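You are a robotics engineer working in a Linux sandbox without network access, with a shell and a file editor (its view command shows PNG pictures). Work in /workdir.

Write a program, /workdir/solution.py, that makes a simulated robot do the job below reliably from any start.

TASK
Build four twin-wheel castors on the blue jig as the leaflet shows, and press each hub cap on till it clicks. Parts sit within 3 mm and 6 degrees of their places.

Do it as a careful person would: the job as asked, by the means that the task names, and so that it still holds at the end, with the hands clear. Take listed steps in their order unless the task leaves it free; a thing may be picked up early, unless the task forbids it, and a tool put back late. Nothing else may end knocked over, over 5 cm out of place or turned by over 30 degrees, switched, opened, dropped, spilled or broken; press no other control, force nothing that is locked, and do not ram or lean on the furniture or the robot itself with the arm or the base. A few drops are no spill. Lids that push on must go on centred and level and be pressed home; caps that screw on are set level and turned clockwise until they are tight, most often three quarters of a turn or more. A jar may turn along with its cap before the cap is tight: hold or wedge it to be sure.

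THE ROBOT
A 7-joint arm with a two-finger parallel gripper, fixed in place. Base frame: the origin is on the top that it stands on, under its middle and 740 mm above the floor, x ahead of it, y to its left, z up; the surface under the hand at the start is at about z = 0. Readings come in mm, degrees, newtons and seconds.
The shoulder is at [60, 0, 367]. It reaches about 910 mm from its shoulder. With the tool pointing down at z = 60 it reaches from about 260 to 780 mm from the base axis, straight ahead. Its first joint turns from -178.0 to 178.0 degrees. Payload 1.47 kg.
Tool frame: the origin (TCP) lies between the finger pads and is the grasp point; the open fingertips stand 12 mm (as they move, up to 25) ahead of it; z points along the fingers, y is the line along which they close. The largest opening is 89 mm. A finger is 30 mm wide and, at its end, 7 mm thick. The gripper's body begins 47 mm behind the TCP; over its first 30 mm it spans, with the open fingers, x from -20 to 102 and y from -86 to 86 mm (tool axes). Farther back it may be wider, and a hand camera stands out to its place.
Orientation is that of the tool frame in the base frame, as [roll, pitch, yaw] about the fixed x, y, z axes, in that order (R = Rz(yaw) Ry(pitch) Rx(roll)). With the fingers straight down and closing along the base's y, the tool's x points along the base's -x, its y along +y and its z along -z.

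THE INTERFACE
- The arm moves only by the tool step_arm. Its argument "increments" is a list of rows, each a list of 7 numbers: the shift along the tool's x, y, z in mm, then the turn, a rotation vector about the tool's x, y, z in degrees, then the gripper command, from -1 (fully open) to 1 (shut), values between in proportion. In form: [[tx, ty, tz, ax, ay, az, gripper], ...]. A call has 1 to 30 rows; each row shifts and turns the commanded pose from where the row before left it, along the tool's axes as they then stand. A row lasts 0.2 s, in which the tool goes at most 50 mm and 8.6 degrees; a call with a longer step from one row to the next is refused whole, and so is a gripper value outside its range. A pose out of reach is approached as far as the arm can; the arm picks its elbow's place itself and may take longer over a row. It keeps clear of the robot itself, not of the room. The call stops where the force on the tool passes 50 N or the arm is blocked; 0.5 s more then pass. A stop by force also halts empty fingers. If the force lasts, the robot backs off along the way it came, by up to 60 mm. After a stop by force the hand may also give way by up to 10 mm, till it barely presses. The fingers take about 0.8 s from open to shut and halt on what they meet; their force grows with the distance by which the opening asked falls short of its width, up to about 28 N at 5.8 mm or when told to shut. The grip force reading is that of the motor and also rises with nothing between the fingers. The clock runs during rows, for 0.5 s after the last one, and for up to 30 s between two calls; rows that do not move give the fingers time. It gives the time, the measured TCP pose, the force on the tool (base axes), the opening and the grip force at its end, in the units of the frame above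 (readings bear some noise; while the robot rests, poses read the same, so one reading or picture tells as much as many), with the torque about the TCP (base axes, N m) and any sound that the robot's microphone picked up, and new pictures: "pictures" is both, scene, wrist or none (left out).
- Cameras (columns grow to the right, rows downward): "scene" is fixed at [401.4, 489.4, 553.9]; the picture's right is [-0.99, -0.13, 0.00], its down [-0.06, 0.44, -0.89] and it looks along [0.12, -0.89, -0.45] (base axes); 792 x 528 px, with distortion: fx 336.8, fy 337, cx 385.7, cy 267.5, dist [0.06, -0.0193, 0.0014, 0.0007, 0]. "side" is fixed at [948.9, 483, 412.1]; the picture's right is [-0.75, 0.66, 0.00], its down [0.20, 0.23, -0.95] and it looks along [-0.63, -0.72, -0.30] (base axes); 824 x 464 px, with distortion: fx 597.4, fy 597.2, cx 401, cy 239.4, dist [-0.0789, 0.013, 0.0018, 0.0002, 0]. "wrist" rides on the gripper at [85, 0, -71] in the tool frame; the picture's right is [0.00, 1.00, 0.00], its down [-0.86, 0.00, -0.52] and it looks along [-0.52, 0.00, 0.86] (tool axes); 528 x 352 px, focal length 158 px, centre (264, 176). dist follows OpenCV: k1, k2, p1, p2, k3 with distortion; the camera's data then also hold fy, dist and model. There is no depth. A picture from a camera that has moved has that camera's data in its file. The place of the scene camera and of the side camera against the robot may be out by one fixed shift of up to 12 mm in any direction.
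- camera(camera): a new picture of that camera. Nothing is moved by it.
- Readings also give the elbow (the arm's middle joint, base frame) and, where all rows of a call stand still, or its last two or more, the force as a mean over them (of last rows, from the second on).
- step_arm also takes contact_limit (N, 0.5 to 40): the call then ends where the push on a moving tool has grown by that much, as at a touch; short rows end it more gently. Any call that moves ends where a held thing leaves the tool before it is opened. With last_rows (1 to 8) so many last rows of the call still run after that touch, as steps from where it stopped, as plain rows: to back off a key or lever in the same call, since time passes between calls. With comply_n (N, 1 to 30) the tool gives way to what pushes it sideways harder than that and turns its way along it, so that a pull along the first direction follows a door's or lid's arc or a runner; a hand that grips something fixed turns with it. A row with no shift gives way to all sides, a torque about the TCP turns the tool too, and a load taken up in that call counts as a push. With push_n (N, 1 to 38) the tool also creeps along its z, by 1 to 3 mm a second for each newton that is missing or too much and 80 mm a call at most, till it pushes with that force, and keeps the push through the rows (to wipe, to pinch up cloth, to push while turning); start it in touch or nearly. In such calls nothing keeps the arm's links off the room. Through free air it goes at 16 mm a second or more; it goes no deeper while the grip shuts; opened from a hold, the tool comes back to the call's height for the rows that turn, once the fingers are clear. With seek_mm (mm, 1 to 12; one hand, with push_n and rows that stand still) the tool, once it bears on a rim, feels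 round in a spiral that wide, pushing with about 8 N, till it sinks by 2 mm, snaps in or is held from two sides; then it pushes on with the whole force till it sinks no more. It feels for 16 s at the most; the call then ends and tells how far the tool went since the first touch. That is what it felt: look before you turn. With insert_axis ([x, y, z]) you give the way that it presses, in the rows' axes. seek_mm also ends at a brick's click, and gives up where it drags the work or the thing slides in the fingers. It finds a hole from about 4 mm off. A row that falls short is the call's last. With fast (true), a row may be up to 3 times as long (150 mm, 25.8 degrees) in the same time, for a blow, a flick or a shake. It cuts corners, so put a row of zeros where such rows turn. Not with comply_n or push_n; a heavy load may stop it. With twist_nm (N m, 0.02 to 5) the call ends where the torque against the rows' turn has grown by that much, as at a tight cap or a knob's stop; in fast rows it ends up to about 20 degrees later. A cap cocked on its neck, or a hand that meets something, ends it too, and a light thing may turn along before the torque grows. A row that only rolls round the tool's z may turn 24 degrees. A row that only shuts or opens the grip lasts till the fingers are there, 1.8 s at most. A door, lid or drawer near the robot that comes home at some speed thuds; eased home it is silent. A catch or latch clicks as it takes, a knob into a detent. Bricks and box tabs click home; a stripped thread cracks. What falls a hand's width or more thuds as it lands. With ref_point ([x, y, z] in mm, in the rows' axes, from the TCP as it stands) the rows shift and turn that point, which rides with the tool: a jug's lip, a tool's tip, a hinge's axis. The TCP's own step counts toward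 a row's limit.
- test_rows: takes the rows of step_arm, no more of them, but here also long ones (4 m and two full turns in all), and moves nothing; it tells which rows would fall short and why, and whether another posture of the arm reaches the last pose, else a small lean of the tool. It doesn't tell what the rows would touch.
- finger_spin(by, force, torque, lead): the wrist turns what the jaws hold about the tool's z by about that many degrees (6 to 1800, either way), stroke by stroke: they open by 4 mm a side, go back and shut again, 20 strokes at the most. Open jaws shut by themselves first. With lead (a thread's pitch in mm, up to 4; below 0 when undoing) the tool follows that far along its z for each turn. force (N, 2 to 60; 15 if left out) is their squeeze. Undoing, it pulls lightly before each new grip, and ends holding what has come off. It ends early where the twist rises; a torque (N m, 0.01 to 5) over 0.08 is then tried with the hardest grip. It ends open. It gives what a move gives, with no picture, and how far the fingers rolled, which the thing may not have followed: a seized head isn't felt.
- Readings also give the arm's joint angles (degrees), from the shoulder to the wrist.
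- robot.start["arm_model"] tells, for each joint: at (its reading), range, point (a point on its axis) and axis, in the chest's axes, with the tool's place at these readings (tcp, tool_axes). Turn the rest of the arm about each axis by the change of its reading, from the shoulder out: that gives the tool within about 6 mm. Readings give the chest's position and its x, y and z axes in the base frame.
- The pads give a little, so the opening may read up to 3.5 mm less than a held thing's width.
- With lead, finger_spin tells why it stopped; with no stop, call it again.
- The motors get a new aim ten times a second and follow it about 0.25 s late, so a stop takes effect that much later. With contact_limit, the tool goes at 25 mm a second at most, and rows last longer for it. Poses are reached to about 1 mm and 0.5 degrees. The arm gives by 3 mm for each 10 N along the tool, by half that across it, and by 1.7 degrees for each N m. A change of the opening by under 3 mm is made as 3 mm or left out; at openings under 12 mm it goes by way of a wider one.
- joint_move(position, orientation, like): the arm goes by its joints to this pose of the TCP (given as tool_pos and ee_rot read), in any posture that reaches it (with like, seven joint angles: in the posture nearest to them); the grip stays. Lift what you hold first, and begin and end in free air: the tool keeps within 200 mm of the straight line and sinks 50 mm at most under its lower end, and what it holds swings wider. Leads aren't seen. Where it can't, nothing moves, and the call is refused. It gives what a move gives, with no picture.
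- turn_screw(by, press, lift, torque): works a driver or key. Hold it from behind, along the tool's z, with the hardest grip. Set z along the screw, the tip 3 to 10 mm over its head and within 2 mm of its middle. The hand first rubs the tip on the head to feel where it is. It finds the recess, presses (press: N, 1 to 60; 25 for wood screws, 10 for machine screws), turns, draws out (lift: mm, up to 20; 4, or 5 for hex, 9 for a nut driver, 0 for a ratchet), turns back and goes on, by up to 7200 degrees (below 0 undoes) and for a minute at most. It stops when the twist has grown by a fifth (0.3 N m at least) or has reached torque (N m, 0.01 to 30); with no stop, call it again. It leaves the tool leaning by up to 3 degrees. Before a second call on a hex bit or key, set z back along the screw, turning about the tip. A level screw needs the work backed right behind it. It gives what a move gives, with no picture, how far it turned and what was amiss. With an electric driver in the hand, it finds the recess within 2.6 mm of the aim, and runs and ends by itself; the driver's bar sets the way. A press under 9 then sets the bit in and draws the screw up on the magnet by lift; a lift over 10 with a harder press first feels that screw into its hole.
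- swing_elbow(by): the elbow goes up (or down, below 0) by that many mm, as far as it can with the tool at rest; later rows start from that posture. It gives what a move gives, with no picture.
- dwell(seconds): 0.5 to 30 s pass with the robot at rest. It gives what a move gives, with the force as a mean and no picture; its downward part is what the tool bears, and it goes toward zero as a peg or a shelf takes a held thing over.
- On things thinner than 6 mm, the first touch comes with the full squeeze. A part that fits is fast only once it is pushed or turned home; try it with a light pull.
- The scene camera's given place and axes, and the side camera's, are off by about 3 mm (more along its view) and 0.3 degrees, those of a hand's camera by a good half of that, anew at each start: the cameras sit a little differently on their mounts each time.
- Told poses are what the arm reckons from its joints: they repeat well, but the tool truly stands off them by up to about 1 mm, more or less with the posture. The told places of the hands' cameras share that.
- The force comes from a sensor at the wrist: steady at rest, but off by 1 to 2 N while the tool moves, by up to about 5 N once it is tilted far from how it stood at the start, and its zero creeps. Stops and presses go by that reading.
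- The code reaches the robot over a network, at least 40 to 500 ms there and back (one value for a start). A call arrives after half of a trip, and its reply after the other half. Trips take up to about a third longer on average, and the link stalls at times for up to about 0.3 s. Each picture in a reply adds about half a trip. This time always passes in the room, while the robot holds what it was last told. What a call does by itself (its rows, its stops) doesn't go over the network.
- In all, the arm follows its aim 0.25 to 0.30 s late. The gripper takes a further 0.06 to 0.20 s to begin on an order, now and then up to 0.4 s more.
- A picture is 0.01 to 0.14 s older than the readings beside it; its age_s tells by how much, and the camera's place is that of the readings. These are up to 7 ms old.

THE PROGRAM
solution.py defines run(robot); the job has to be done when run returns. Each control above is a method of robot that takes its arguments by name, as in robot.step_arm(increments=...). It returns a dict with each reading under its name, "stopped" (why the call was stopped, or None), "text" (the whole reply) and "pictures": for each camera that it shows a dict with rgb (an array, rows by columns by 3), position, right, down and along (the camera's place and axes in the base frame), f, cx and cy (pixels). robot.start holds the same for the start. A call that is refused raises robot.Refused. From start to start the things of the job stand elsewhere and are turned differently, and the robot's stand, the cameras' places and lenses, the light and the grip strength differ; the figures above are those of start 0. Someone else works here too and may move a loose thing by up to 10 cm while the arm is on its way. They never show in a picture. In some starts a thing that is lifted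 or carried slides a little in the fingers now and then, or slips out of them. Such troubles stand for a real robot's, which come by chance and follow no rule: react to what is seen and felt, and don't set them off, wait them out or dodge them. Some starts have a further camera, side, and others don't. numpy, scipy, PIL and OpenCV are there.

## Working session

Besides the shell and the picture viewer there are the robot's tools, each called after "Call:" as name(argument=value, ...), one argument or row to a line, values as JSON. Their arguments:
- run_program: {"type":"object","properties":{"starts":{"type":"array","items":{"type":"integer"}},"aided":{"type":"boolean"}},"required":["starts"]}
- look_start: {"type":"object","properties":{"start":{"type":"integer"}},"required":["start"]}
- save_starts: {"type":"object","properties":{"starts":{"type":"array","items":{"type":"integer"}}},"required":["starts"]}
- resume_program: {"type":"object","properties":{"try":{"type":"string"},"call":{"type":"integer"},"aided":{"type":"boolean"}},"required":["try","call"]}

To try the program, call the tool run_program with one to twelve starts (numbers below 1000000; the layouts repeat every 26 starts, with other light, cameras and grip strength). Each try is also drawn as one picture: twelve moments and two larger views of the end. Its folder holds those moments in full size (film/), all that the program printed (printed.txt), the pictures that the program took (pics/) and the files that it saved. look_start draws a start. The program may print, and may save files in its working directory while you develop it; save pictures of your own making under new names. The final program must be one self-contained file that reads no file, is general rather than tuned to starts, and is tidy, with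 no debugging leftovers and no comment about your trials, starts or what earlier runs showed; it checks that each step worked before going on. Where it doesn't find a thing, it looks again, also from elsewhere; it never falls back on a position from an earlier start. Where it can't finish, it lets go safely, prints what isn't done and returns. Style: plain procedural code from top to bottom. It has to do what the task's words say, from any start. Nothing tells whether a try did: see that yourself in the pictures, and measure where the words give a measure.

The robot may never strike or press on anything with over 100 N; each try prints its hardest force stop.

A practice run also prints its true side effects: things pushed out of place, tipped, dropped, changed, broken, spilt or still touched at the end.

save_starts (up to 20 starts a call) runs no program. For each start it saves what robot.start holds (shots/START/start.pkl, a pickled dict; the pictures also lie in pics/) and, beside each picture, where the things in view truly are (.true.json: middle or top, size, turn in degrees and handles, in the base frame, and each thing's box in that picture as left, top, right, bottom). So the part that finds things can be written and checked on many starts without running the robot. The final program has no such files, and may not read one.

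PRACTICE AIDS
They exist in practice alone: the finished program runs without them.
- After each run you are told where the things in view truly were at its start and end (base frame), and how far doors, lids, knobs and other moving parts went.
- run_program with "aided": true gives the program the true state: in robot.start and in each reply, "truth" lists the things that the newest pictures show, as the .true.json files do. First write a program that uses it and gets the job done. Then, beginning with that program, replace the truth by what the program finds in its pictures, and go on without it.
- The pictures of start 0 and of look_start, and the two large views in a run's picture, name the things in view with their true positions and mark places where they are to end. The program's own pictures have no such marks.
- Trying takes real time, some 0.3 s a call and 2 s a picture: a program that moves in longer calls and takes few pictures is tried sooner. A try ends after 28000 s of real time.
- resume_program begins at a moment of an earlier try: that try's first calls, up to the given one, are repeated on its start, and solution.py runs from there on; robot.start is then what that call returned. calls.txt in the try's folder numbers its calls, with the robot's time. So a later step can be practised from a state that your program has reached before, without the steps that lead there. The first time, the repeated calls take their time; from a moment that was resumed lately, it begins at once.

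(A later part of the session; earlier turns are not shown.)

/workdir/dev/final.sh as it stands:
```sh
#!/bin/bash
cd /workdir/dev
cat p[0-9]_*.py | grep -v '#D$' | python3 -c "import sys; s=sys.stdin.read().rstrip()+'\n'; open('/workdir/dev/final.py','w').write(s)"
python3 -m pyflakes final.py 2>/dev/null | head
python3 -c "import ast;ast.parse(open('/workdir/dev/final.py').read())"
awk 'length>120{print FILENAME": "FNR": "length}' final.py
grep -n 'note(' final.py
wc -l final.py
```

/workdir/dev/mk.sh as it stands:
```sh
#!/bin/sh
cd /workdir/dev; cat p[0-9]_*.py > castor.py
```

Call:
run_program(
  starts=[100,104,114],
  aided=true,
)

```text
start 100: the program ran to its end; ended at 945 s after 589 calls; force stops 0; side effects: none; picture: runs/042_start100/film.png
truly, at the start (base frame, mm): axle pin middle [148.0, 521.0, 39.0], turned -47.0 degrees; orange wheel middle [131.0, 364.0, 14.0], turned -98.0 degrees; orange wheel middle [265.0, 325.0, 17.0], turned -90.0 degrees; castor body middle [345.0, 305.0, 18.0], turned 86.0 degrees; axle pin middle [185.0, -155.0, 39.0], turned -90.0 degrees; orange wheel middle [185.0, 15.0, 17.0], turned -90.0 degrees; orange wheel middle [265.0, 15.0, 17.0], turned -90.0 degrees; castor body middle [362.0, 14.0, 18.0], turned -90.0 degrees; axle pin middle [265.0, 469.0, 39.0], turned -75.0 degrees; orange wheel middle [167.0, 451.0, 17.0], turned -32.0 degrees; orange wheel middle [265.0, 407.0, 17.0], turned -90.0 degrees; castor body middle [353.0, 444.0, 18.0], turned -92.0 degrees; axle pin middle [286.0, -121.0, 39.0], turned -176.0 degrees; orange wheel middle [185.0, -67.0, 17.0], turned -90.0 degrees; orange wheel middle [265.0, -67.0, 17.0], turned -90.0 degrees; castor body middle [362.0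, -74.0, 18.0], turned -90.0 degrees
truly, at the end (base frame, mm): axle pin middle [326.0, 217.0, 51.0], turned 87.0 degrees; orange wheel middle [131.0, 364.0, 14.0], turned -98.0 degrees; orange wheel middle [265.0, 325.0, 17.0], turned -90.0 degrees; castor body middle [345.0, 305.0, 18.0], turned 86.0 degrees; axle pin middle [234.0, 216.0, 51.0], turned 1.0 degrees; orange wheel middle [185.0, 15.0, 17.0], turned -90.0 degrees; orange wheel middle [265.0, 15.0, 17.0], turned -90.0 degrees; castor body middle [362.0, 14.0, 18.0], turned -90.0 degrees; axle pin middle [326.0, 124.0, 51.0], turned -51.0 degrees; orange wheel middle [167.0, 451.0, 17.0], turned -32.0 degrees; orange wheel middle [265.0, 407.0, 17.0], turned -90.0 degrees; castor body middle [353.0, 444.0, 18.0], turned -92.0 degrees; axle pin middle [235.0, 125.0, 51.0], turned -117.0 degrees; orange wheel middle [185.0, -67.0, 17.0], turned -90.0 degrees; orange wheel middle [265.0, -67.0, 17.0], turned -90.0 degrees; castor body middle [362.0, -74.0, 18.0], turned -90.0 degrees
0 laid [260. 542.  17.]
1 no plan
2 laid [142. 310.  19.]
3 laid [291. 351.  31.]
recovered
stacks [1, 1, 1, 1] cpu 220 views 86 calls 503

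start 104: the program ran to its end; ended at 1111 s after 625 calls; force stops 0; side effects: none; picture: runs/042_start104/film.png
truly, at the start (base frame, mm): axle pin middle [660.0, -199.0, 39.0], turned 86.0 degrees; orange wheel middle [471.0, -19.0, 8.0], turned -176.0 degrees; orange wheel middle [525.0, -265.0, 17.0], turned 180.0 degrees; castor body middle [524.0, -362.0, 18.0], turned -180.0 degrees; axle pin middle [45.0, -185.0, 39.0], turned 180.0 degrees; orange wheel middle [275.0, -128.0, 14.0], turned -176.0 degrees; orange wheel middle [232.0, -224.0, 17.0], turned 139.0 degrees; castor body middle [214.0, -362.0, 18.0], turned -180.0 degrees; axle pin middle [736.0, -174.0, 39.0], turned -100.0 degrees; orange wheel middle [630.0, -122.0, 13.0], turned -56.0 degrees; orange wheel middle [639.0, -260.0, 17.0], turned 103.0 degrees; castor body middle [612.0, -362.0, 18.0], turned -180.0 degrees; axle pin middle [45.0, -245.0, 39.0], turned 180.0 degrees; orange wheel middle [133.0, -185.0, 17.0], turned 180.0 degrees; orange wheel middle [133.0, -265.0, 17.0], turned 180.0 degrees; castor body middle [126.0, -362.0, 18.0], turned -180.0 degrees
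truly, at the end (base frame, mm): axle pin middle [324.0, -234.0, 51.0], turned -111.0 degrees; orange wheel middle [471.0, -19.0, 8.0], turned -176.0 degrees; orange wheel middle [525.0, -265.0, 17.0], turned 180.0 degrees; castor body middle [524.0, -362.0, 18.0], turned -180.0 degrees; axle pin middle [325.0, -326.0, 51.0], turned 52.0 degrees; orange wheel middle [275.0, -128.0, 14.0], turned -176.0 degrees; orange wheel middle [232.0, -224.0, 17.0], turned 139.0 degrees; castor body middle [214.0, -362.0, 18.0], turned -180.0 degrees; axle pin middle [416.0, -327.0, 51.0], turned -113.0 degrees; orange wheel middle [630.0, -122.0, 13.0], turned -56.0 degrees; orange wheel middle [639.0, -260.0, 17.0], turned 103.0 degrees; castor body middle [612.0, -362.0, 18.0], turned -180.0 degrees; axle pin middle [417.0, -235.0, 51.0], turned 104.0 degrees; orange wheel middle [133.0, -185.0, 17.0], turned 180.0 degrees; orange wheel middle [133.0, -265.0, 17.0], turned 180.0 degrees; castor body middle [126.0, -362.0, 18.0], turned -180.0 degrees
0 laid [ 349. -137.   17.]
1 laid [ 444. -180.   30.]
2 laid [ 549. -142.   19.]
3 laid [434. -19.  22.]
recovered
stacks [1, 1, 1, 1] cpu 229 views 85 calls 540

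start 114: the program ran to its end; ended at 1267 s after 834 calls; force stops 0; side effects: castor axle4 is still touched; picture: runs/042_start114/film.png
truly, at the start (base frame, mm): axle pin middle [772.0, 244.0, 39.0], turned -114.0 degrees; orange wheel middle [502.0, 240.0, 17.0], turned -135.0 degrees; orange wheel middle [559.0, 184.0, 17.0], turned -135.0 degrees; castor body middle [627.0, 115.0, 18.0], turned -135.0 degrees; axle pin middle [163.0, -99.0, 39.0], turned -135.0 degrees; orange wheel middle [283.0, 21.0, 17.0], turned -135.0 degrees; orange wheel middle [339.0, -35.0, 17.0], turned -135.0 degrees; castor body middle [407.0, -105.0, 18.0], turned -135.0 degrees; axle pin middle [579.0, 368.0, 39.0], turned 104.0 degrees; orange wheel middle [612.0, 439.0, 13.0], turned 62.0 degrees; orange wheel middle [617.0, 242.0, 17.0], turned -135.0 degrees; castor body middle [742.0, 179.0, 18.0], turned 132.0 degrees; axle pin middle [205.0, -141.0, 39.0], turned -135.0 degrees; orange wheel middle [225.0, -37.0, 17.0], turned -135.0 degrees; orange wheel middle [281.0, -93.0, 17.0], turned -135.0 degrees; castor body middle [358.0, -178.0, 18.0], turned -7.0 degrees
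truly, at the end (base frame, mm): axle pin middle [460.0, 129.0, 51.0], turned -122.0 degrees; orange wheel middle [502.0, 240.0, 17.0], turned -135.0 degrees; orange wheel middle [559.0, 184.0, 17.0], turned -135.0 degrees; castor body middle [627.0, 115.0, 18.0], turned -135.0 degrees; axle pin middle [395.0, 63.0, 51.0], turned -120.0 degrees; orange wheel middle [283.0, 21.0, 17.0], turned -135.0 degrees; orange wheel middle [339.0, -35.0, 17.0], turned -135.0 degrees; castor body middle [407.0, -105.0, 18.0], turned -135.0 degrees; axle pin middle [341.0, 151.0, 13.0], turned 44.0 degrees; orange wheel middle [612.0, 439.0, 13.0], turned 62.0 degrees; orange wheel middle [617.0, 242.0, 17.0], turned -135.0 degrees; castor body middle [742.0, 179.0, 18.0], turned 132.0 degrees; axle pin middle [460.0, -2.0, 51.0], turned -59.0 degrees; orange wheel middle [225.0, -37.0, 17.0], turned -135.0 degrees; orange wheel middle [281.0, -93.0, 17.0], turned -135.0 degrees; castor body middle [358.0, -178.0, 18.0], turned -7.0 degrees
0 laid [342. 150.  17.]
outdated
outdated
3 laid [374. -35.  31.]
Setback: the pin did not touch down where it should.
orld["aim"]] * 2)
    ~~~~~~^^^^^^^^^^^^^^^^^^^^
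  File "/workdir/dev/castor.py", line 408, in follow
    take_reply(world["robot"].step_arm(increments=rows, **options))
               ~~~~~~~~~~~~~~~~~~~~~~~^^^^^^^^^^^^^^^^^^^^^^^^^^^^
  File "/workdir/dev/devrun.py", line 17, in step_arm
    tick()
    ~~~~^^
  File "/workdir/dev/devrun.py", line 11, in tick
    if count[0]>4200 or time.time()-T0>1500: raise Cap()
                                             ^^^^^^^^^^^
devrun.go.<locals>.Cap

stacks [1, 1, 0, 0] cpu 343 views 133 calls 702
```

```bash
cd /workdir; for s in 100 104; do grep -E 'insp|changes|STOCK|TROUBLE|STAGE|LAID' runs/042_start$s/log.txt | cut -c1-170; echo; done; grep -v -E 'track|tap|pocket' runs/042_start114/log.txt | cut -c1-200 | head -70
```

```text
 134.6 v17 insp cap 0.51 -> cap 0.63 tilt 29.0 [ 18. 380.  10.]
 134.6 v17 STOCK lacking [0, 0, 0, 0] fix [ 0.8  0.7 -0.1]
 242.1 v20 LAID
 354.4 v35 insp wheel 0.63 -> wheel 0.65 tilt 0.0 [-15. 155.  17.]
 383.4 v38 insp cap 0.49 -> cap 0.66 tilt 32.0 [ 18. 380.  10.]
 405.6 v41 insp pin 0.34 -> pin 0.48 tilt 72.0 [  7. 178.  30.]
 428.3 v44 insp pin 0.34 -> pin 0.41 tilt 108.0 [-142.  142.   12.]
 450.6 v47 insp pin 0.26 -> cap 0.21 tilt 89.0 [-413.  452.   13.]
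 450.6 v47 changes [[-164.0, 126.0], [34.0, 204.0], [-20.0, 354.0], [-23.0, 399.0], [88.0, 486.0]] [0.09 0.11 0.2  0.41 0.07]
 487.4 v50 insp pin 0.41 -> pin 0.26 tilt 108.0 [-55. 375.  12.]
 512.1 v53 insp pin 0.2 -> pin 0.53 tilt 90.0 [-20. 374.  13.]
 512.1 v53 STOCK lacking [0, 0, 0, 0] fix [ 0.8  0.7 -0.1]
 578.3 v57 STAGE pin [167. 311.  21.] 108 cost 40.0 [-77.  12.   3.] [ 60. 580.  13.] 99 [ 0. -0. 21.]
 626.3 v61 insp pin 0 -> pin 0.47 tilt 99.0 [-224.  378.    8.]
 626.3 v61 STAGE pin [309. 367.  20.] 72 cost 47.5 [-17.  -1.  -2.] [ 20. 310.   3.] 15 [-7.  7. 55.]
 690.3 v65 insp pin 0 -> pin 0.62 tilt 0.0 [-259.  141.   30.]
 732.9 v69 STAGE pin [259. 574.  13.] 90 cost 59.7 [ 21.  15. -37.] [  0. 530.   3.] 15 [-6.  4. 35.]
 793.1 v73 insp pin 0 -> pin 0.54 tilt 0.0 [-280.  361.   30.]
 840.9 v77 STAGE pin [ 52. 578.  13.] 99 cost 66.6 [  8.   7. -48.] [ 20. 450.   3.] 15 [-5.  3. 35.]
 898.5 v81 insp pin 0 -> pin 0.62 tilt 0.0 [-260.  280.   30.]

  99.0 v14 STOCK lacking [0, 0, 0, 0] fix [ 0.8 -1.7  0.4]
 277.2 v18 LAID
 409.2 v33 insp wheel 0.63 -> wheel 0.67 tilt 0.0 [-262.  100.    8.]
 441.6 v36 insp pin 0.36 -> pin 0.52 tilt 108.0 [-144.  179.   12.]
 468.3 v39 insp pin 0.31 -> pin 0.5 tilt 90.0 [-141.  -21.   13.]
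 494.6 v42 insp pin 0.26 -> pin 0.24 tilt 99.0 [-89.  45.  33.]
 494.6 v42 changes [[-167.0, -33.0], [-263.0, 42.0], [-74.0, 72.0], [-122.0, 75.0], [-125.0, 192.0]] [0.1  0.39 0.22 0.23 0.09]
 534.5 v45 insp pin 0.39 -> pin 0.52 tilt 81.0 [-261.   68.   16.]
 560.6 v48 insp pin 0.23 -> pin 0.26 tilt 99.0 [-91.  45.  32.]
 588.1 v51 insp pin 0.22 -> pin 0.54 tilt 72.0 [-96.  74.  29.]
 588.1 v51 STOCK lacking [0, 0, 0, 0] fix [ 0.8 -1.7  0.4]
 588.1 v51 STAGE pin [ 349. -108.   12.] 90 cost 76.3 [107.  41.  31.] [589.  -0.   3.] 15 [ 0. -0. 25.]
 665.5 v55 insp pin 0 -> pin 0.61 tilt 0.0 [-280.  219.   30.]
 719.4 v59 STAGE pin [ 443. -155.   20.] 72 cost 41.0 [-62.  19.  10.] [590.  -0.   3.] 15 [  0.   0. -35.]
 783.3 v63 insp pin 0 -> pin 0.56 tilt 0.0 [-281.  218.   30.]
 831.3 v67 STAGE pin [ 548. -165.   21.] 108 cost 67.0 [105. -37. -10.] [590.  -0.   3.] 15 [  0.   0. -55.]
 902.5 v71 insp pin 0 -> pin 0.62 tilt 0.0 [-279.  219.   30.]
 962.7 v75 STAGE pin [408. -19.  12.] 81 cost 59.2 [ -3. -14.  31.] [590.  -0.   3.] 15 [  0.   0. -35.]
1029.2 v79 insp pin 0 -> pin 0.58 tilt 0.0 [-280.  218.   30.]

REFUSED joint it found no way there; nothing moved
 130.7 v17 insp cap 0.58 -> cap 0.64 tilt 47.0 [ -10. -373.   13.]
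 157.4 v20 insp cap 0.56 -> cap 0.63 tilt 42.0 [ 15. 374.  11.]
 183.0 v23 insp cap 0.51 -> cap 0.62 tilt 43.0 [ 146. -321.   12.]
 208.7 v26 insp cap 0.34 -> cap 0.54 tilt 89.0 [-154.  231.   12.]
 208.7 v26 STOCK lacking [0, 0, 0, 0] fix [-0.9  1.9  1.7]
 229.0 v27 grip pin 8.2 28.2 [-0.5 -0.1 -0.3]
REFUSED joint it found no way there; nothing moved
 271.8 v30 grip pin 8.2 27.9 [ 0.3 -0.1  0.2]
REFUSED joint it found no way there; nothing moved
 286.1 v30 LAID
 406.0 v45 insp wheel 0.63 -> wheel 0.61 tilt 0.0 [ -14. -155.   17.]
 438.1 v48 insp cap 0.58 -> cap 0.62 tilt 47.0 [ -11. -373.   13.]
 464.2 v51 insp cap 0.53 -> cap 0.62 tilt 43.0 [ 15. 374.  11.]
 490.4 v54 insp cap 0.5 -> cap 0.61 tilt 42.0 [ 146. -321.   12.]
 511.5 v57 insp pin 0.4 -> pin 0.46 tilt 90.0 [-143.  -21.   13.]
 533.9 v60 insp cap 0.33 -> cap 0.53 tilt 92.0 [-153.  231.   12.]
 557.7 v63 insp pin 0.25 -> pin 0.19 tilt 90.0 [120. 314.  13.]
 557.7 v63 changes [[25.0, -117.0], [-164.0, -12.0]] [0.26 0.15]
 596.2 v66 insp pin 0.26 -> pin 0.46 tilt 72.0 [   8. -136.   30.]
 596.2 v66 STOCK lacking [0, 0, 0, 0] fix [-0.9  1.9  1.7]
 596.2 v66 PLAN 0 pin [161. -98.   9.] cost 29.8 [ 42. -13.  15.] [ 4. -1. 20.] 0
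 635.4 v67 grip pin 8.2 27.6 [ 0.2  0.1 -0.1]
 641.2 v68 held pin [0.52 0.51] [ 0.9 -0.1  0. ] [ 2.4 -0.1 -0.9] [ 0.1 -0.3  0. ] [ 0.1 -3.5 -0. ]  | true-est [-4.3, 0.5, 1.1]
 650.0 v68 feel [-0.4 -0.7  0. ] [-0.4  0.   0.8]
 652.6 v69 held pin [0.58 0.58] [-0.6  0.1  0. ] [-0.5  0.1  0. ] [ 0.1 -0.2  0. ] [ 0.1 -0.6  0. ]  | true-est [-3.5, 0.1, 0.9]
 662.3 v69 seated [-1.35 -0.91 -0.91] [-0.3  0.3  0.6]
 665.3 v70 check 0 -> 1 [  0.  25. -40. -42. -64.] [ 0.6 -1.3] -0.0 | true-est [-2.6, 0.4, 0.0]
 665.3 v70 PLAN 1 pin [769. 243.   9.] cost 20.4 [ -4.  -1. -10.] [ -3.  -1. -10.] 15
 679.5 v71 grip pin 8.2 27.8 [ 0.   0.  -0.1]
 686.5 v72 held pin [0.44 0.55] [-1.6 -0.1  0. ] [-1.9 -0.1 -4.1] [-0.1  0.5  0. ] [-0.1  2.2 -0. ] SLID | true-est [-1.2, 0.4, -8.0]
 692.0 v72 TROUBLE RuntimeError('the pin did not touch down where it should') 
 703.2 v72 down [1.1 0.8 8.7]
 725.7 v75 check 1 -> 1 [   0.   77.  -84. -104. -185.] [ 0.9 -1. ] -0.0 | true-est [1.5, 1.7, -0.0]
 745.5 v78 check 0 -> 0 [   0.   -8. -149. -140. -186.] [ 0.5 -0.3] 0.0 | true-est [-2.0, -90.6, 0.0]
 766.1 v81 check 0 -> 0 [   0.  -11. -141. -158. -201.] [ 0.6 -0. ] 0.0 | true-est [-86.7, -22.3, 0.0]
 786.4 v84 check 0 -> 0 [   0.  -15. -149. -161. -209.] [ 0.4 -0.1] 0.0 | true-est [-77.7, -100.9, 0.0]
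 894.2 v99 insp wheel 0.63 -> wheel 0.62 tilt 0.0 [ -14. -155.   17.]
 925.4 v102 insp body 0.58 -> body 0.66 tilt 0.0 [119. 297.  18.]
 963.5 v105 insp cap 0.57 -> cap 0.62 tilt 43.0 [ 146. -321.   12.]
REFUSED joint it found no way there; nothing moved
 987.9 v108 insp cap 0.57 -> cap 0.59 tilt 47.0 [ -11. -373.   14.]
1012.4 v111 insp cap 0.57 -> cap 0.61 tilt 44.0 [ 15. 374.  11.]
1034.4 v114 insp pin 0.37 -> pin 0.49 tilt 90.0 [-144.  -21.   13.]
1056.9 v117 insp pin 0.33 -> pin 0.51 tilt 81.0 [   8. -135.   26.]
1080.6 v120 insp cap 0.32 -> cap 0.54 tilt 92.0 [-153.  231.   12.]
1080.6 v120 STOCK lacking [0, 0, 0, 0] fix [-0.9  1.9  1.7]
1080.6 v120 PLAN 1 pin [370. 317.   0.] cost 13.4 [-1.  0.  0.] [-3.  0.  0.] 45
1117.9 v121 grip pin 8.2 28.2 [-0.1 -0.5  0.1]
1122.8 v122 held pin [0.52 0.52] [-0.   0.1  0. ] [ 0.7  0.2 -0.9] [ 0.1 -0.9  0. ] [ 0.1 -1.1  0. ]  | true-est [-2.3, 0.4, -0.1]
1130.4 v122 feel [0.9 0.6 0.8] [0.  0.3 0.7]
1133.0 v123 held pin [0.52 0.53] [ 0.7 -0.2  0. ] [ 0.7 -0.2  0. ] [-0.  -0.3 -0. ] [-0.  -0.6 -0. ]  | true-est [-2.5, 0.8, 1.0]
1139.3 v123 seated [ 0.24 -0.01 -0.8 ] [ 0.  -0.4 -0.1]
1142.4 v124 check 0 -> 1 [  0.  30. -19. -26. -47.] [ 0.1 -0.3] 0.0 | true-est [-2.9, 0.4, 0.0]
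1142.4 v124 STAGE pin [396. -36.  21.] 81 cost 97.8 [ -4.  29. -29.] [372. 318.   3.] 15 [-1.  0. 35.]
1159.8 v125 grip pin 8.2 28.1 [1.6 0.2 3. ]
1175.2 v125 down [ 0.2 -0.8  0.1]
1197.8 v128 insp pin 0 -> pin 0.62 tilt 0.0 [-241.  118.   30.]
1197.8 v128 PLAN 2 pin [371. 318.   0.] cost 13.4 [-1.  0.  0.] [0. 0. 0.] 45
1213.5 v129 grip pin 8.2 27.7 [-0.2  0.1  0.1]
1221.9 v130 held pin [0.46 0.58] [-0.1 -0.1  0. ] [ 1.6 -0.  -1.7] [ 0.1 -0.   0. ] [ 0.  -1.6  0. ] SLID | true-est [-2.4, 0.5, 0.5]
1230.5 v130 feel [-0.1 -0.1 -0.4] [ 0.3 -0.2  0.6]
1233.0 v131 held pin [0.6 0.6] [-0.2  0.1  0. ] [-0.2  0.1  0. ] [ 0.  0. -0.] [ 0. -0. -0.]  | true-est [-3.0, 0.1, 1.2]
1258.0 v131 feel [ 0.6 -0.2 -0.2] [0.1 0.  0.9]
1260.7 v132 held pin [0.56 0.56] [-0.2  0.2 -0. ] [-0.1  0.2 -0. ] [-0.  0.  0.] [-0.  0. -0.]  | true-est [-2.6, 0.5, 1.3]
1266.9 v132 seated [ 0.16 -0.08 -0.8 ] [0.1 0.  0. ]
Traceback (most recent call last):
  File "/workdir/dev/devrun.py", line 53, in go
    try: (main or C.run)(W())
         ~~~~~~~~~~~~~~~^^^^^
```

```bash
cd /workdir/dev && sed -i 's/time.time()-T0>1500/time.time()-T0>5000/' devrun.py && ./mk.sh && ./final.sh && cp final.py ../solution.py && cp final.py bak/final_043.py && grep -n 'dbg\|#D\|note(' ../solution.py; cd .. && python3 -c "import solution"
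```

```text
1735 final.py
```

Call:
run_program(
  starts=[150,151,155,157,158,162,163,165,169,170,174,175],
)

```text
start 150: the program ran to its end; ended at 1840 s after 1202 calls; force stops 0; side effects: none; picture: runs/043_start150/film.png
truly, at the start (base frame, mm): axle pin middle [695.0, -185.0, 39.0], turned 180.0 degrees; orange wheel middle [570.0, -78.0, 8.0], turned 133.0 degrees; orange wheel middle [525.0, -265.0, 17.0], turned 180.0 degrees; castor body middle [505.0, -380.0, 18.0], turned 163.0 degrees; axle pin middle [45.0, -185.0, 39.0], turned 180.0 degrees; orange wheel middle [265.0, -130.0, 14.0], turned -115.0 degrees; orange wheel middle [215.0, -265.0, 17.0], turned 180.0 degrees; castor body middle [215.0, -373.0, 18.0], turned -176.0 degrees; axle pin middle [694.0, -299.0, 39.0], turned 79.0 degrees; orange wheel middle [661.0, -120.0, 12.0], turned 74.0 degrees; orange wheel middle [607.0, -265.0, 17.0], turned 180.0 degrees; castor body middle [723.0, -239.0, 18.0], turned 86.0 degrees; axle pin middle [-47.0, -308.0, 8.0], turned 106.0 degrees; orange wheel middle [133.0, -185.0, 17.0], turned 180.0 degrees; orange wheel middle [133.0, -265.0, 17.0], turned 180.0 degrees; castor body middle [126.0, -362.0, 18.0], turned -180.0 degrees
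truly, at the end (base frame, mm): axle pin middle [417.0, -234.0, 51.0], turned 157.0 degrees; orange wheel middle [416.0, -326.0, 66.0], turned 72.0 degrees; orange wheel middle [416.0, -326.0, 33.0], turned 165.0 degrees; castor body middle [418.0, -218.0, 50.0], turned -1.0 degrees; axle pin middle [324.0, -234.0, 51.0], turned -134.0 degrees; orange wheel middle [323.0, -235.0, 33.0], turned -31.0 degrees; orange wheel middle [325.0, -326.0, 33.0], turned -164.0 degrees; castor body middle [324.0, -219.0, 50.0], turned 2.0 degrees; axle pin middle [324.0, -326.0, 51.0], turned 65.0 degrees; orange wheel middle [417.0, -234.0, 33.0], turned 134.0 degrees; orange wheel middle [417.0, -235.0, 66.0], turned 121.0 degrees; castor body middle [415.0, -342.0, 50.0], turned 179.0 degrees; axle pin middle [416.0, -326.0, 51.0], turned -86.0 degrees; orange wheel middle [325.0, -326.0, 66.0], turned 180.0 degrees; orange wheel middle [324.0, -235.0, 66.0], turned 180.0 degrees; castor body middle [324.0, -342.0, 50.0], turned 180.0 degrees
Setback: the arm stopped early (stopped in row 3: the held thing left the tool; the commanded pose is now the measured one).
Setback: the arm stopped early (stopped in row 5: the held thing left the tool; the commanded pose is now the measured one).
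All four castors are built.

start 151: the program ran to its end; ended at 1734 s after 1035 calls; force stops 0; side effects: none; picture: runs/043_start151/film.png
truly, at the start (base frame, mm): axle pin middle [183.0, 472.0, 39.0], turned -15.0 degrees; orange wheel middle [120.0, 322.0, 13.0], turned 102.0 degrees; orange wheel middle [265.0, 325.0, 17.0], turned -90.0 degrees; castor body middle [362.0, 324.0, 18.0], turned -90.0 degrees; axle pin middle [185.0, -155.0, 39.0], turned -90.0 degrees; orange wheel middle [185.0, 15.0, 17.0], turned -90.0 degrees; orange wheel middle [249.0, 17.0, 17.0], turned 91.0 degrees; castor body middle [379.0, 41.0, 18.0], turned 85.0 degrees; axle pin middle [378.0, 588.0, 8.0], turned -179.0 degrees; orange wheel middle [276.0, 550.0, 14.0], turned 89.0 degrees; orange wheel middle [265.0, 407.0, 17.0], turned -90.0 degrees; castor body middle [362.0, 412.0, 18.0], turned -90.0 degrees; axle pin middle [302.0, -244.0, 8.0], turned -8.0 degrees; orange wheel middle [185.0, -67.0, 17.0], turned -90.0 degrees; orange wheel middle [265.0, -67.0, 17.0], turned -90.0 degrees; castor body middle [381.0, -45.0, 18.0], turned -43.0 degrees
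truly, at the end (base frame, mm): axle pin middle [234.0, 217.0, 51.0], turned -45.0 degrees; orange wheel middle [235.0, 124.0, 33.0], turned 132.0 degrees; orange wheel middle [325.0, 217.0, 33.0], turned -59.0 degrees; castor body middle [218.0, 217.0, 50.0], turned 90.0 degrees; axle pin middle [234.0, 124.0, 51.0], turned -14.0 degrees; orange wheel middle [234.0, 125.0, 66.0], turned -63.0 degrees; orange wheel middle [326.0, 125.0, 33.0], turned 119.0 degrees; castor body middle [218.0, 125.0, 50.0], turned 89.0 degrees; axle pin middle [326.0, 216.0, 51.0], turned -17.0 degrees; orange wheel middle [234.0, 216.0, 33.0], turned 44.0 degrees; orange wheel middle [234.0, 217.0, 66.0], turned -148.0 degrees; castor body middle [342.0, 215.0, 50.0], turned -91.0 degrees; axle pin middle [326.0, 124.0, 51.0], turned 164.0 degrees; orange wheel middle [326.0, 217.0, 66.0], turned -46.0 degrees; orange wheel middle [326.0, 124.0, 66.0], turned -61.0 degrees; castor body middle [342.0, 124.0, 50.0], turned -90.0 degrees
Setback: the arm stopped early (the held thing left the tool; the commanded pose is now the measured one).
All four castors are built.

start 155: the program ran to its end; ended at 1377 s after 1009 calls; force stops 0; side effects: none; picture: runs/043_start155/film.png
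truly, at the start (base frame, mm): axle pin middle [164.0, 466.0, 39.0], turned 101.0 degrees; orange wheel middle [170.0, 322.0, 17.0], turned 56.0 degrees; orange wheel middle [265.0, 325.0, 17.0], turned -90.0 degrees; castor body middle [362.0, 324.0, 18.0], turned -90.0 degrees; axle pin middle [185.0, -155.0, 39.0], turned -90.0 degrees; orange wheel middle [185.0, 15.0, 17.0], turned -90.0 degrees; orange wheel middle [265.0, 15.0, 17.0], turned -90.0 degrees; castor body middle [350.0, 34.0, 18.0], turned 94.0 degrees; axle pin middle [328.0, 586.0, 8.0], turned -8.0 degrees; orange wheel middle [280.0, 448.0, 17.0], turned 50.0 degrees; orange wheel middle [266.0, 549.0, 14.0], turned 3.0 degrees; castor body middle [395.0, 453.0, 18.0], turned 176.0 degrees; axle pin middle [245.0, -155.0, 39.0], turned -90.0 degrees; orange wheel middle [185.0, -67.0, 17.0], turned -90.0 degrees; orange wheel middle [265.0, -67.0, 17.0], turned -90.0 degrees; castor body middle [362.0, -74.0, 18.0], turned -90.0 degrees
truly, at the end (base frame, mm): axle pin middle [234.0, 216.0, 51.0], turned 72.0 degrees; orange wheel middle [327.0, 217.0, 33.0], turned 26.0 degrees; orange wheel middle [235.0, 215.0, 33.0], turned -74.0 degrees; castor body middle [219.0, 216.0, 50.0], turned 91.0 degrees; axle pin middle [327.0, 124.0, 51.0], turned -15.0 degrees; orange wheel middle [234.0, 124.0, 66.0], turned -73.0 degrees; orange wheel middle [326.0, 125.0, 33.0], turned -61.0 degrees; castor body middle [218.0, 124.0, 50.0], turned 92.0 degrees; axle pin middle [326.0, 217.0, 51.0], turned 179.0 degrees; orange wheel middle [234.0, 216.0, 66.0], turned 5.0 degrees; orange wheel middle [234.0, 124.0, 33.0], turned 124.0 degrees; castor body middle [343.0, 216.0, 50.0], turned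 -90.0 degrees; axle pin middle [234.0, 124.0, 51.0], turned -16.0 degrees; orange wheel middle [327.0, 217.0, 66.0], turned -60.0 degrees; orange wheel middle [327.0, 124.0, 66.0], turned -60.0 degrees; castor body middle [343.0, 123.0, 50.0], turned -90.0 degrees
Setback: a body is no longer where it was.
All four castors are built.

start 157: the program ran to its end; ended at 1311 s after 862 calls; force stops 0; side effects: none; picture: runs/043_start157/film.png
truly, at the start (base frame, mm): axle pin middle [607.0, 354.0, 39.0], turned -151.0 degrees; orange wheel middle [479.0, 274.0, 17.0], turned -57.0 degrees; orange wheel middle [559.0, 184.0, 17.0], turned -135.0 degrees; castor body middle [627.0, 115.0, 18.0], turned -135.0 degrees; axle pin middle [163.0, -99.0, 39.0], turned -135.0 degrees; orange wheel middle [238.0, 124.0, 8.0], turned 67.0 degrees; orange wheel middle [339.0, -35.0, 17.0], turned -135.0 degrees; castor body middle [420.0, -126.0, 18.0], turned -62.0 degrees; axle pin middle [614.0, 410.0, 39.0], turned 44.0 degrees; orange wheel middle [560.0, 298.0, 17.0], turned -135.0 degrees; orange wheel middle [711.0, 144.0, 17.0], turned -59.0 degrees; castor body middle [738.0, 239.0, 18.0], turned 45.0 degrees; axle pin middle [255.0, -154.0, 39.0], turned -122.0 degrees; orange wheel middle [225.0, -37.0, 17.0], turned -135.0 degrees; orange wheel middle [281.0, -93.0, 17.0], turned -135.0 degrees; castor body middle [345.0, -167.0, 18.0], turned -135.0 degrees
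truly, at the end (base frame, mm): axle pin middle [459.0, 129.0, 51.0], turned -165.0 degrees; orange wheel middle [460.0, 129.0, 66.0], turned -118.0 degrees; orange wheel middle [459.0, 129.0, 33.0], turned -135.0 degrees; castor body middle [448.0, 140.0, 50.0], turned 48.0 degrees; axle pin middle [460.0, -1.0, 51.0], turned -133.0 degrees; orange wheel middle [395.0, 63.0, 66.0], turned 8.0 degrees; orange wheel middle [395.0, 63.0, 33.0], turned -122.0 degrees; castor body middle [384.0, 75.0, 50.0], turned 45.0 degrees; axle pin middle [525.0, 64.0, 51.0], turned 36.0 degrees; orange wheel middle [525.0, 64.0, 66.0], turned 166.0 degrees; orange wheel middle [525.0, 64.0, 33.0], turned -161.0 degrees; castor body middle [536.0, 52.0, 50.0], turned -136.0 degrees; axle pin middle [395.0, 63.0, 51.0], turned -70.0 degrees; orange wheel middle [460.0, -1.0, 66.0], turned -133.0 degrees; orange wheel middle [460.0, -1.0, 33.0], turned -103.0 degrees; castor body middle [470.0, -13.0, 50.0], turned -136.0 degrees
All four castors are built.

start 158: the program ran to its end; ended at 1257 s after 907 calls; force stops 0; side effects: none; picture: runs/043_start158/film.png
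truly, at the start (base frame, mm): axle pin middle [724.0, -91.0, 8.0], turned -9.0 degrees; orange wheel middle [510.0, 7.0, 8.0], turned 167.0 degrees; orange wheel middle [525.0, -265.0, 17.0], turned 180.0 degrees; castor body middle [524.0, -362.0, 18.0], turned -180.0 degrees; axle pin middle [45.0, -185.0, 39.0], turned 180.0 degrees; orange wheel middle [254.0, -136.0, 15.0], turned -25.0 degrees; orange wheel middle [215.0, -265.0, 17.0], turned 180.0 degrees; castor body middle [221.0, -368.0, 18.0], turned 158.0 degrees; axle pin middle [736.0, -210.0, 39.0], turned 155.0 degrees; orange wheel middle [659.0, -125.0, 13.0], turned -166.0 degrees; orange wheel middle [610.0, -233.0, 17.0], turned -10.0 degrees; castor body middle [615.0, -328.0, 18.0], turned 108.0 degrees; axle pin middle [45.0, -245.0, 39.0], turned 180.0 degrees; orange wheel middle [133.0, -185.0, 17.0], turned 180.0 degrees; orange wheel middle [133.0, -265.0, 17.0], turned 180.0 degrees; castor body middle [106.0, -377.0, 18.0], turned 10.0 degrees
truly, at the end (base frame, mm): axle pin middle [416.0, -327.0, 51.0], turned 92.0 degrees; orange wheel middle [416.0, -327.0, 66.0], turned 76.0 degrees; orange wheel middle [416.0, -327.0, 33.0], turned 165.0 degrees; castor body middle [417.0, -219.0, 50.0], turned 0.0 degrees; axle pin middle [324.0, -326.0, 51.0], turned -135.0 degrees; orange wheel middle [323.0, -235.0, 33.0], turned 1.0 degrees; orange wheel middle [323.0, -325.0, 33.0], turned -165.0 degrees; castor body middle [325.0, -219.0, 50.0], turned 0.0 degrees; axle pin middle [416.0, -235.0, 51.0], turned 137.0 degrees; orange wheel middle [416.0, -234.0, 33.0], turned -120.0 degrees; orange wheel middle [416.0, -235.0, 66.0], turned -57.0 degrees; castor body middle [416.0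, -343.0, 50.0], turned -180.0 degrees; axle pin middle [324.0, -234.0, 51.0], turned -136.0 degrees; orange wheel middle [324.0, -326.0, 66.0], turned 179.0 degrees; orange wheel middle [324.0, -234.0, 66.0], turned 179.0 degrees; castor body middle [323.0, -341.0, 50.0], turned 180.0 degrees
All four castors are built.

start 162: the program ran to its end; ended at 1491 s after 979 calls; force stops 0; side effects: none; picture: runs/043_start162/film.png
truly, at the start (base frame, mm): axle pin middle [211.0, 335.0, 39.0], turned 99.0 degrees; orange wheel middle [185.0, 125.0, 17.0], turned -90.0 degrees; orange wheel middle [312.0, 322.0, 17.0], turned 114.0 degrees; castor body middle [362.0, 124.0, 18.0], turned -90.0 degrees; axle pin middle [185.0, -355.0, 39.0], turned -90.0 degrees; orange wheel middle [132.0, -157.0, 15.0], turned -178.0 degrees; orange wheel middle [265.0, -185.0, 17.0], turned -90.0 degrees; castor body middle [359.0, -193.0, 18.0], turned 155.0 degrees; axle pin middle [152.0, 334.0, 39.0], turned 114.0 degrees; orange wheel middle [145.0, 244.0, 17.0], turned -155.0 degrees; orange wheel middle [265.0, 207.0, 17.0], turned -90.0 degrees; castor body middle [362.0, 212.0, 18.0], turned -90.0 degrees; axle pin middle [245.0, -355.0, 39.0], turned -90.0 degrees; orange wheel middle [185.0, -267.0, 17.0], turned -90.0 degrees; orange wheel middle [265.0, -267.0, 17.0], turned -90.0 degrees; castor body middle [362.0, -274.0, 18.0], turned -90.0 degrees
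truly, at the end (base frame, mm): axle pin middle [234.0, 17.0, 51.0], turned 38.0 degrees; orange wheel middle [233.0, 17.0, 33.0], turned -90.0 degrees; orange wheel middle [327.0, -75.0, 66.0], turned 56.0 degrees; castor body middle [218.0, 17.0, 50.0], turned 90.0 degrees; axle pin middle [326.0, -75.0, 51.0], turned -27.0 degrees; orange wheel middle [327.0, 17.0, 66.0], turned -160.0 degrees; orange wheel middle [235.0, -76.0, 33.0], turned -75.0 degrees; castor body middle [219.0, -75.0, 50.0], turned 91.0 degrees; axle pin middle [326.0, 17.0, 51.0], turned 42.0 degrees; orange wheel middle [234.0, 17.0, 66.0], turned 134.0 degrees; orange wheel middle [326.0, 17.0, 33.0], turned -103.0 degrees; castor body middle [343.0, 16.0, 50.0], turned -92.0 degrees; axle pin middle [235.0, -76.0, 51.0], turned -59.0 degrees; orange wheel middle [235.0, -76.0, 66.0], turned -48.0 degrees; orange wheel middle [326.0, -75.0, 33.0], turned -73.0 degrees; castor body middle [343.0, -76.0, 50.0], turned -91.0 degrees
Setback: the arm stopped early (the held thing left the tool; the commanded pose is now the measured one).
All four castors are built.

start 163: the program ran to its end; ended at 1202 s after 865 calls; force stops 0; side effects: none; picture: runs/043_start163/film.png
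truly, at the start (base frame, mm): axle pin middle [541.0, 121.0, 39.0], turned -169.0 degrees; orange wheel middle [295.0, 163.0, 8.0], turned -58.0 degrees; orange wheel middle [417.0, 42.0, 17.0], turned -135.0 degrees; castor body middle [485.0, -27.0, 18.0], turned -135.0 degrees; axle pin middle [21.0, -240.0, 39.0], turned -135.0 degrees; orange wheel middle [163.0, -53.0, 17.0], turned -135.0 degrees; orange wheel middle [181.0, -133.0, 17.0], turned -59.0 degrees; castor body middle [302.0, -245.0, 18.0], turned -139.0 degrees; axle pin middle [477.0, 254.0, 39.0], turned -42.0 degrees; orange wheel middle [419.0, 157.0, 17.0], turned -135.0 degrees; orange wheel middle [475.0, 100.0, 17.0], turned -135.0 degrees; castor body middle [562.0, 38.0, 18.0], turned -55.0 degrees; axle pin middle [64.0, -283.0, 39.0], turned -135.0 degrees; orange wheel middle [83.0, -178.0, 17.0], turned -135.0 degrees; orange wheel middle [140.0, -235.0, 17.0], turned -135.0 degrees; castor body middle [204.0, -316.0, 18.0], turned 52.0 degrees
truly, at the end (base frame, mm): axle pin middle [318.0, -13.0, 51.0], turned 175.0 degrees; orange wheel middle [318.0, -13.0, 66.0], turned -133.0 degrees; orange wheel middle [318.0, -13.0, 33.0], turned -135.0 degrees; castor body middle [307.0, -1.0, 50.0], turned 45.0 degrees; axle pin middle [318.0, -143.0, 51.0], turned -58.0 degrees; orange wheel middle [383.0, -78.0, 66.0], turned -179.0 degrees; orange wheel middle [253.0, -78.0, 33.0], turned -13.0 degrees; castor body middle [242.0, -66.0, 50.0], turned 44.0 degrees; axle pin middle [383.0, -78.0, 51.0], turned -88.0 degrees; orange wheel middle [318.0, -143.0, 66.0], turned 148.0 degrees; orange wheel middle [382.0, -78.0, 33.0], turned -174.0 degrees; castor body middle [394.0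, -90.0, 50.0], turned -135.0 degrees; axle pin middle [253.0, -78.0, 51.0], turned -59.0 degrees; orange wheel middle [253.0, -78.0, 66.0], turned -77.0 degrees; orange wheel middle [318.0, -142.0, 33.0], turned -77.0 degrees; castor body middle [329.0, -155.0, 50.0], turned -136.0 degrees
All four castors are built.

start 165: the program ran to its end; ended at 1913 s after 1211 calls; force stops 0; side effects: none; picture: runs/043_start165/film.png
truly, at the start (base frame, mm): axle pin middle [254.0, 237.0, 39.0], turned 38.0 degrees; orange wheel middle [166.0, 48.0, 17.0], turned -81.0 degrees; orange wheel middle [265.0, 25.0, 17.0], turned -90.0 degrees; castor body middle [406.0, -42.0, 18.0], turned 180.0 degrees; axle pin middle [185.0, -455.0, 39.0], turned -90.0 degrees; orange wheel middle [120.0, -249.0, 13.0], turned -146.0 degrees; orange wheel middle [278.0, -276.0, 17.0], turned 133.0 degrees; castor body middle [356.0, -272.0, 18.0], turned -174.0 degrees; axle pin middle [245.0, 195.0, 39.0], turned -90.0 degrees; orange wheel middle [173.0, 169.0, 17.0], turned -50.0 degrees; orange wheel middle [280.0, 128.0, 17.0], turned 167.0 degrees; castor body middle [381.0, 105.0, 18.0], turned 64.0 degrees; axle pin middle [288.0, -496.0, 39.0], turned 30.0 degrees; orange wheel middle [185.0, -367.0, 17.0], turned -90.0 degrees; orange wheel middle [265.0, -367.0, 17.0], turned -90.0 degrees; castor body middle [362.0, -374.0, 18.0], turned -90.0 degrees
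truly, at the end (base frame, mm): axle pin middle [326.0, -84.0, 51.0], turned 117.0 degrees; orange wheel middle [326.0, -83.0, 33.0], turned -113.0 degrees; orange wheel middle [234.0, -83.0, 33.0], turned -121.0 degrees; castor body middle [343.0, -177.0, 50.0], turned -90.0 degrees; axle pin middle [234.0, -177.0, 51.0], turned -60.0 degrees; orange wheel middle [234.0, -177.0, 33.0], turned -176.0 degrees; orange wheel middle [326.0, -176.0, 33.0], turned 148.0 degrees; castor body middle [218.0, -176.0, 50.0], turned 91.0 degrees; axle pin middle [234.0, -84.0, 51.0], turned -168.0 degrees; orange wheel middle [327.0, -84.0, 66.0], turned -63.0 degrees; orange wheel middle [234.0, -84.0, 66.0], turned 124.0 degrees; castor body middle [343.0, -85.0, 50.0], turned -91.0 degrees; axle pin middle [327.0, -176.0, 51.0], turned 61.0 degrees; orange wheel middle [327.0, -176.0, 66.0], turned -60.0 degrees; orange wheel middle [234.0, -177.0, 66.0], turned -60.0 degrees; castor body middle [218.0, -84.0, 50.0], turned 92.0 degrees
Setback: the arm stopped early (stopped in row 1: the held thing left the tool; the commanded pose is now the measured one).
Setback: the arm stopped early (stopped in row 5: the held thing left the tool; the commanded pose is now the measured one).
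All four castors are built.

start 169: the program ran to its end; ended at 1338 s after 1016 calls; force stops 0; side effects: none; picture: runs/043_start169/film.png
truly, at the start (base frame, mm): axle pin middle [220.0, -17.0, 39.0], turned -126.0 degrees; orange wheel middle [135.0, -177.0, 15.0], turned -31.0 degrees; orange wheel middle [295.0, -192.0, 17.0], turned 40.0 degrees; castor body middle [386.0, -175.0, 18.0], turned 23.0 degrees; axle pin middle [185.0, -655.0, 39.0], turned -90.0 degrees; orange wheel middle [125.0, -440.0, 13.0], turned -5.0 degrees; orange wheel middle [261.0, -460.0, 17.0], turned 85.0 degrees; castor body middle [362.0, -486.0, 18.0], turned -90.0 degrees; axle pin middle [238.0, 32.0, 39.0], turned 136.0 degrees; orange wheel middle [199.0, -90.0, 17.0], turned 176.0 degrees; orange wheel middle [303.0, 28.0, 17.0], turned 25.0 degrees; castor body middle [391.0, -62.0, 18.0], turned -27.0 degrees; axle pin middle [245.0, -655.0, 39.0], turned -90.0 degrees; orange wheel middle [185.0, -567.0, 17.0], turned -90.0 degrees; orange wheel middle [265.0, -567.0, 17.0], turned -90.0 degrees; castor body middle [362.0, -574.0, 18.0], turned -90.0 degrees
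truly, at the end (base frame, mm): axle pin middle [235.0, -285.0, 51.0], turned 174.0 degrees; orange wheel middle [235.0, -285.0, 33.0], turned -30.0 degrees; orange wheel middle [326.0, -284.0, 33.0], turned 39.0 degrees; castor body middle [219.0, -284.0, 50.0], turned 90.0 degrees; axle pin middle [326.0, -377.0, 51.0], turned -74.0 degrees; orange wheel middle [234.0, -376.0, 33.0], turned -64.0 degrees; orange wheel middle [325.0, -377.0, 33.0], turned 91.0 degrees; castor body middle [218.0, -376.0, 50.0], turned 92.0 degrees; axle pin middle [326.0, -284.0, 51.0], turned 77.0 degrees; orange wheel middle [235.0, -285.0, 66.0], turned 149.0 degrees; orange wheel middle [326.0, -284.0, 66.0], turned -20.0 degrees; castor body middle [342.0, -285.0, 50.0], turned -90.0 degrees; axle pin middle [234.0, -376.0, 51.0], turned -74.0 degrees; orange wheel middle [325.0, -377.0, 66.0], turned -94.0 degrees; orange wheel middle [234.0, -376.0, 66.0], turned -77.0 degrees; castor body middle [342.0, -376.0, 50.0], turned -85.0 degrees
All four castors are built.

start 170: the program ran to its end; ended at 1223 s after 897 calls; force stops 0; side effects: none; picture: runs/043_start170/film.png
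truly, at the start (base frame, mm): axle pin middle [723.0, -163.0, 39.0], turned 25.0 degrees; orange wheel middle [580.0, -143.0, 17.0], turned -32.0 degrees; orange wheel middle [575.0, -265.0, 17.0], turned 180.0 degrees; castor body middle [574.0, -362.0, 18.0], turned -180.0 degrees; axle pin middle [95.0, -185.0, 39.0], turned 180.0 degrees; orange wheel middle [265.0, -185.0, 17.0], turned 180.0 degrees; orange wheel middle [265.0, -265.0, 17.0], turned 180.0 degrees; castor body middle [271.0, -360.0, 18.0], turned 148.0 degrees; axle pin middle [718.0, -261.0, 39.0], turned 22.0 degrees; orange wheel middle [657.0, -185.0, 17.0], turned 180.0 degrees; orange wheel middle [650.0, -291.0, 17.0], turned -94.0 degrees; castor body middle [659.0, -401.0, 18.0], turned 86.0 degrees; axle pin middle [91.0, -270.0, 39.0], turned 22.0 degrees; orange wheel middle [183.0, -185.0, 17.0], turned 180.0 degrees; orange wheel middle [183.0, -265.0, 17.0], turned 180.0 degrees; castor body middle [176.0, -362.0, 18.0], turned -180.0 degrees
truly, at the end (base frame, mm): axle pin middle [466.0, -326.0, 51.0], turned 3.0 degrees; orange wheel middle [466.0, -234.0, 66.0], turned -91.0 degrees; orange wheel middle [465.0, -234.0, 33.0], turned 180.0 degrees; castor body middle [466.0, -218.0, 50.0], turned 0.0 degrees; axle pin middle [374.0, -234.0, 51.0], turned -136.0 degrees; orange wheel middle [374.0, -325.0, 33.0], turned -180.0 degrees; orange wheel middle [374.0, -234.0, 33.0], turned -165.0 degrees; castor body middle [376.0, -218.0, 50.0], turned -1.0 degrees; axle pin middle [466.0, -234.0, 51.0], turned 9.0 degrees; orange wheel middle [467.0, -327.0, 66.0], turned 137.0 degrees; orange wheel middle [466.0, -326.0, 33.0], turned -107.0 degrees; castor body middle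 [466.0, -342.0, 50.0], turned -179.0 degrees; axle pin middle [374.0, -326.0, 51.0], turned 64.0 degrees; orange wheel middle [374.0, -326.0, 66.0], turned 165.0 degrees; orange wheel middle [375.0, -234.0, 66.0], turned 150.0 degrees; castor body middle [373.0, -341.0, 50.0], turned 179.0 degrees
Setback: the fingers did not close on the body.
All four castors are built.

start 174: the program ran to its end; ended at 2078 s after 1509 calls; force stops 0; side effects: none; picture: runs/043_start174/film.png
truly, at the start (base frame, mm): axle pin middle [386.0, 88.0, 8.0], turned 176.0 degrees; orange wheel middle [132.0, -162.0, 15.0], turned -165.0 degrees; orange wheel middle [265.0, -175.0, 17.0], turned -90.0 degrees; castor body middle [362.0, -176.0, 18.0], turned -90.0 degrees; axle pin middle [185.0, -655.0, 39.0], turned -90.0 degrees; orange wheel middle [153.0, -435.0, 17.0], turned -4.0 degrees; orange wheel middle [265.0, -485.0, 17.0], turned -90.0 degrees; castor body middle [368.0, -484.0, 18.0], turned 140.0 degrees; axle pin middle [334.0, 97.0, 8.0], turned -160.0 degrees; orange wheel middle [159.0, -65.0, 17.0], turned -143.0 degrees; orange wheel middle [264.0, -21.0, 17.0], turned 98.0 degrees; castor body middle [362.0, -88.0, 18.0], turned -90.0 degrees; axle pin middle [245.0, -655.0, 39.0], turned -90.0 degrees; orange wheel middle [185.0, -567.0, 17.0], turned -90.0 degrees; orange wheel middle [265.0, -567.0, 17.0], turned -90.0 degrees; castor body middle [362.0, -574.0, 18.0], turned -90.0 degrees
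truly, at the end (base frame, mm): axle pin middle [327.0, -376.0, 51.0], turned 139.0 degrees; orange wheel middle [326.0, -284.0, 66.0], turned 180.0 degrees; orange wheel middle [234.0, -284.0, 33.0], turned -105.0 degrees; castor body middle [219.0, -284.0, 50.0], turned 92.0 degrees; axle pin middle [234.0, -284.0, 51.0], turned -76.0 degrees; orange wheel middle [235.0, -377.0, 33.0], turned 41.0 degrees; orange wheel middle [327.0, -376.0, 33.0], turned -88.0 degrees; castor body middle [219.0, -376.0, 50.0], turned 90.0 degrees; axle pin middle [326.0, -284.0, 51.0], turned 75.0 degrees; orange wheel middle [235.0, -285.0, 66.0], turned 158.0 degrees; orange wheel middle [325.0, -284.0, 33.0], turned 54.0 degrees; castor body middle [342.0, -285.0, 50.0], turned -90.0 degrees; axle pin middle [235.0, -377.0, 51.0], turned -75.0 degrees; orange wheel middle [327.0, -375.0, 66.0], turned -53.0 degrees; orange wheel middle [235.0, -377.0, 66.0], turned -75.0 degrees; castor body middle [343.0, -377.0, 50.0], turned -91.0 degrees
Setback: the arm stopped early (short of its aim).
Setback: the arm stopped early (short of its aim).
Setback: the body is no longer where it was.
All four castors are built.

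start 175: the program ran to its end; ended at 1342 s after 882 calls; force stops 0; side effects: none; picture: runs/043_start175/film.png
truly, at the start (base frame, mm): axle pin middle [143.0, 594.0, 8.0], turned -17.0 degrees; orange wheel middle [185.0, 325.0, 17.0], turned -90.0 degrees; orange wheel middle [265.0, 325.0, 17.0], turned -90.0 degrees; castor body middle [362.0, 324.0, 18.0], turned -90.0 degrees; axle pin middle [185.0, -155.0, 39.0], turned -90.0 degrees; orange wheel middle [185.0, 15.0, 17.0], turned -90.0 degrees; orange wheel middle [265.0, 15.0, 17.0], turned -90.0 degrees; castor body middle [362.0, 14.0, 18.0], turned -90.0 degrees; axle pin middle [282.0, 460.0, 39.0], turned 91.0 degrees; orange wheel middle [185.0, 407.0, 17.0], turned -90.0 degrees; orange wheel middle [260.0, 394.0, 17.0], turned -171.0 degrees; castor body middle [362.0, 412.0, 18.0], turned -90.0 degrees; axle pin middle [245.0, -155.0, 39.0], turned -90.0 degrees; orange wheel middle [185.0, -67.0, 17.0], turned -90.0 degrees; orange wheel middle [265.0, -67.0, 17.0], turned -90.0 degrees; castor body middle [367.0, -66.0, 18.0], turned 175.0 degrees
truly, at the end (base frame, mm): axle pin middle [326.0, 217.0, 51.0], turned -154.0 degrees; orange wheel middle [325.0, 217.0, 33.0], turned -118.0 degrees; orange wheel middle [234.0, 216.0, 33.0], turned -106.0 degrees; castor body middle [218.0, 217.0, 50.0], turned 90.0 degrees; axle pin middle [327.0, 125.0, 51.0], turned -17.0 degrees; orange wheel middle [326.0, 125.0, 33.0], turned -74.0 degrees; orange wheel middle [235.0, 124.0, 33.0], turned -60.0 degrees; castor body middle [219.0, 124.0, 50.0], turned 93.0 degrees; axle pin middle [234.0, 217.0, 51.0], turned 75.0 degrees; orange wheel middle [326.0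, 217.0, 66.0], turned -151.0 degrees; orange wheel middle [234.0, 217.0, 66.0], turned 158.0 degrees; castor body middle [342.0, 216.0, 50.0], turned -90.0 degrees; axle pin middle [235.0, 124.0, 51.0], turned -12.0 degrees; orange wheel middle [327.0, 125.0, 66.0], turned -63.0 degrees; orange wheel middle [234.0, 124.0, 66.0], turned -59.0 degrees; castor body middle [342.0, 124.0, 50.0], turned -89.0 degrees
All four castors are built.
```

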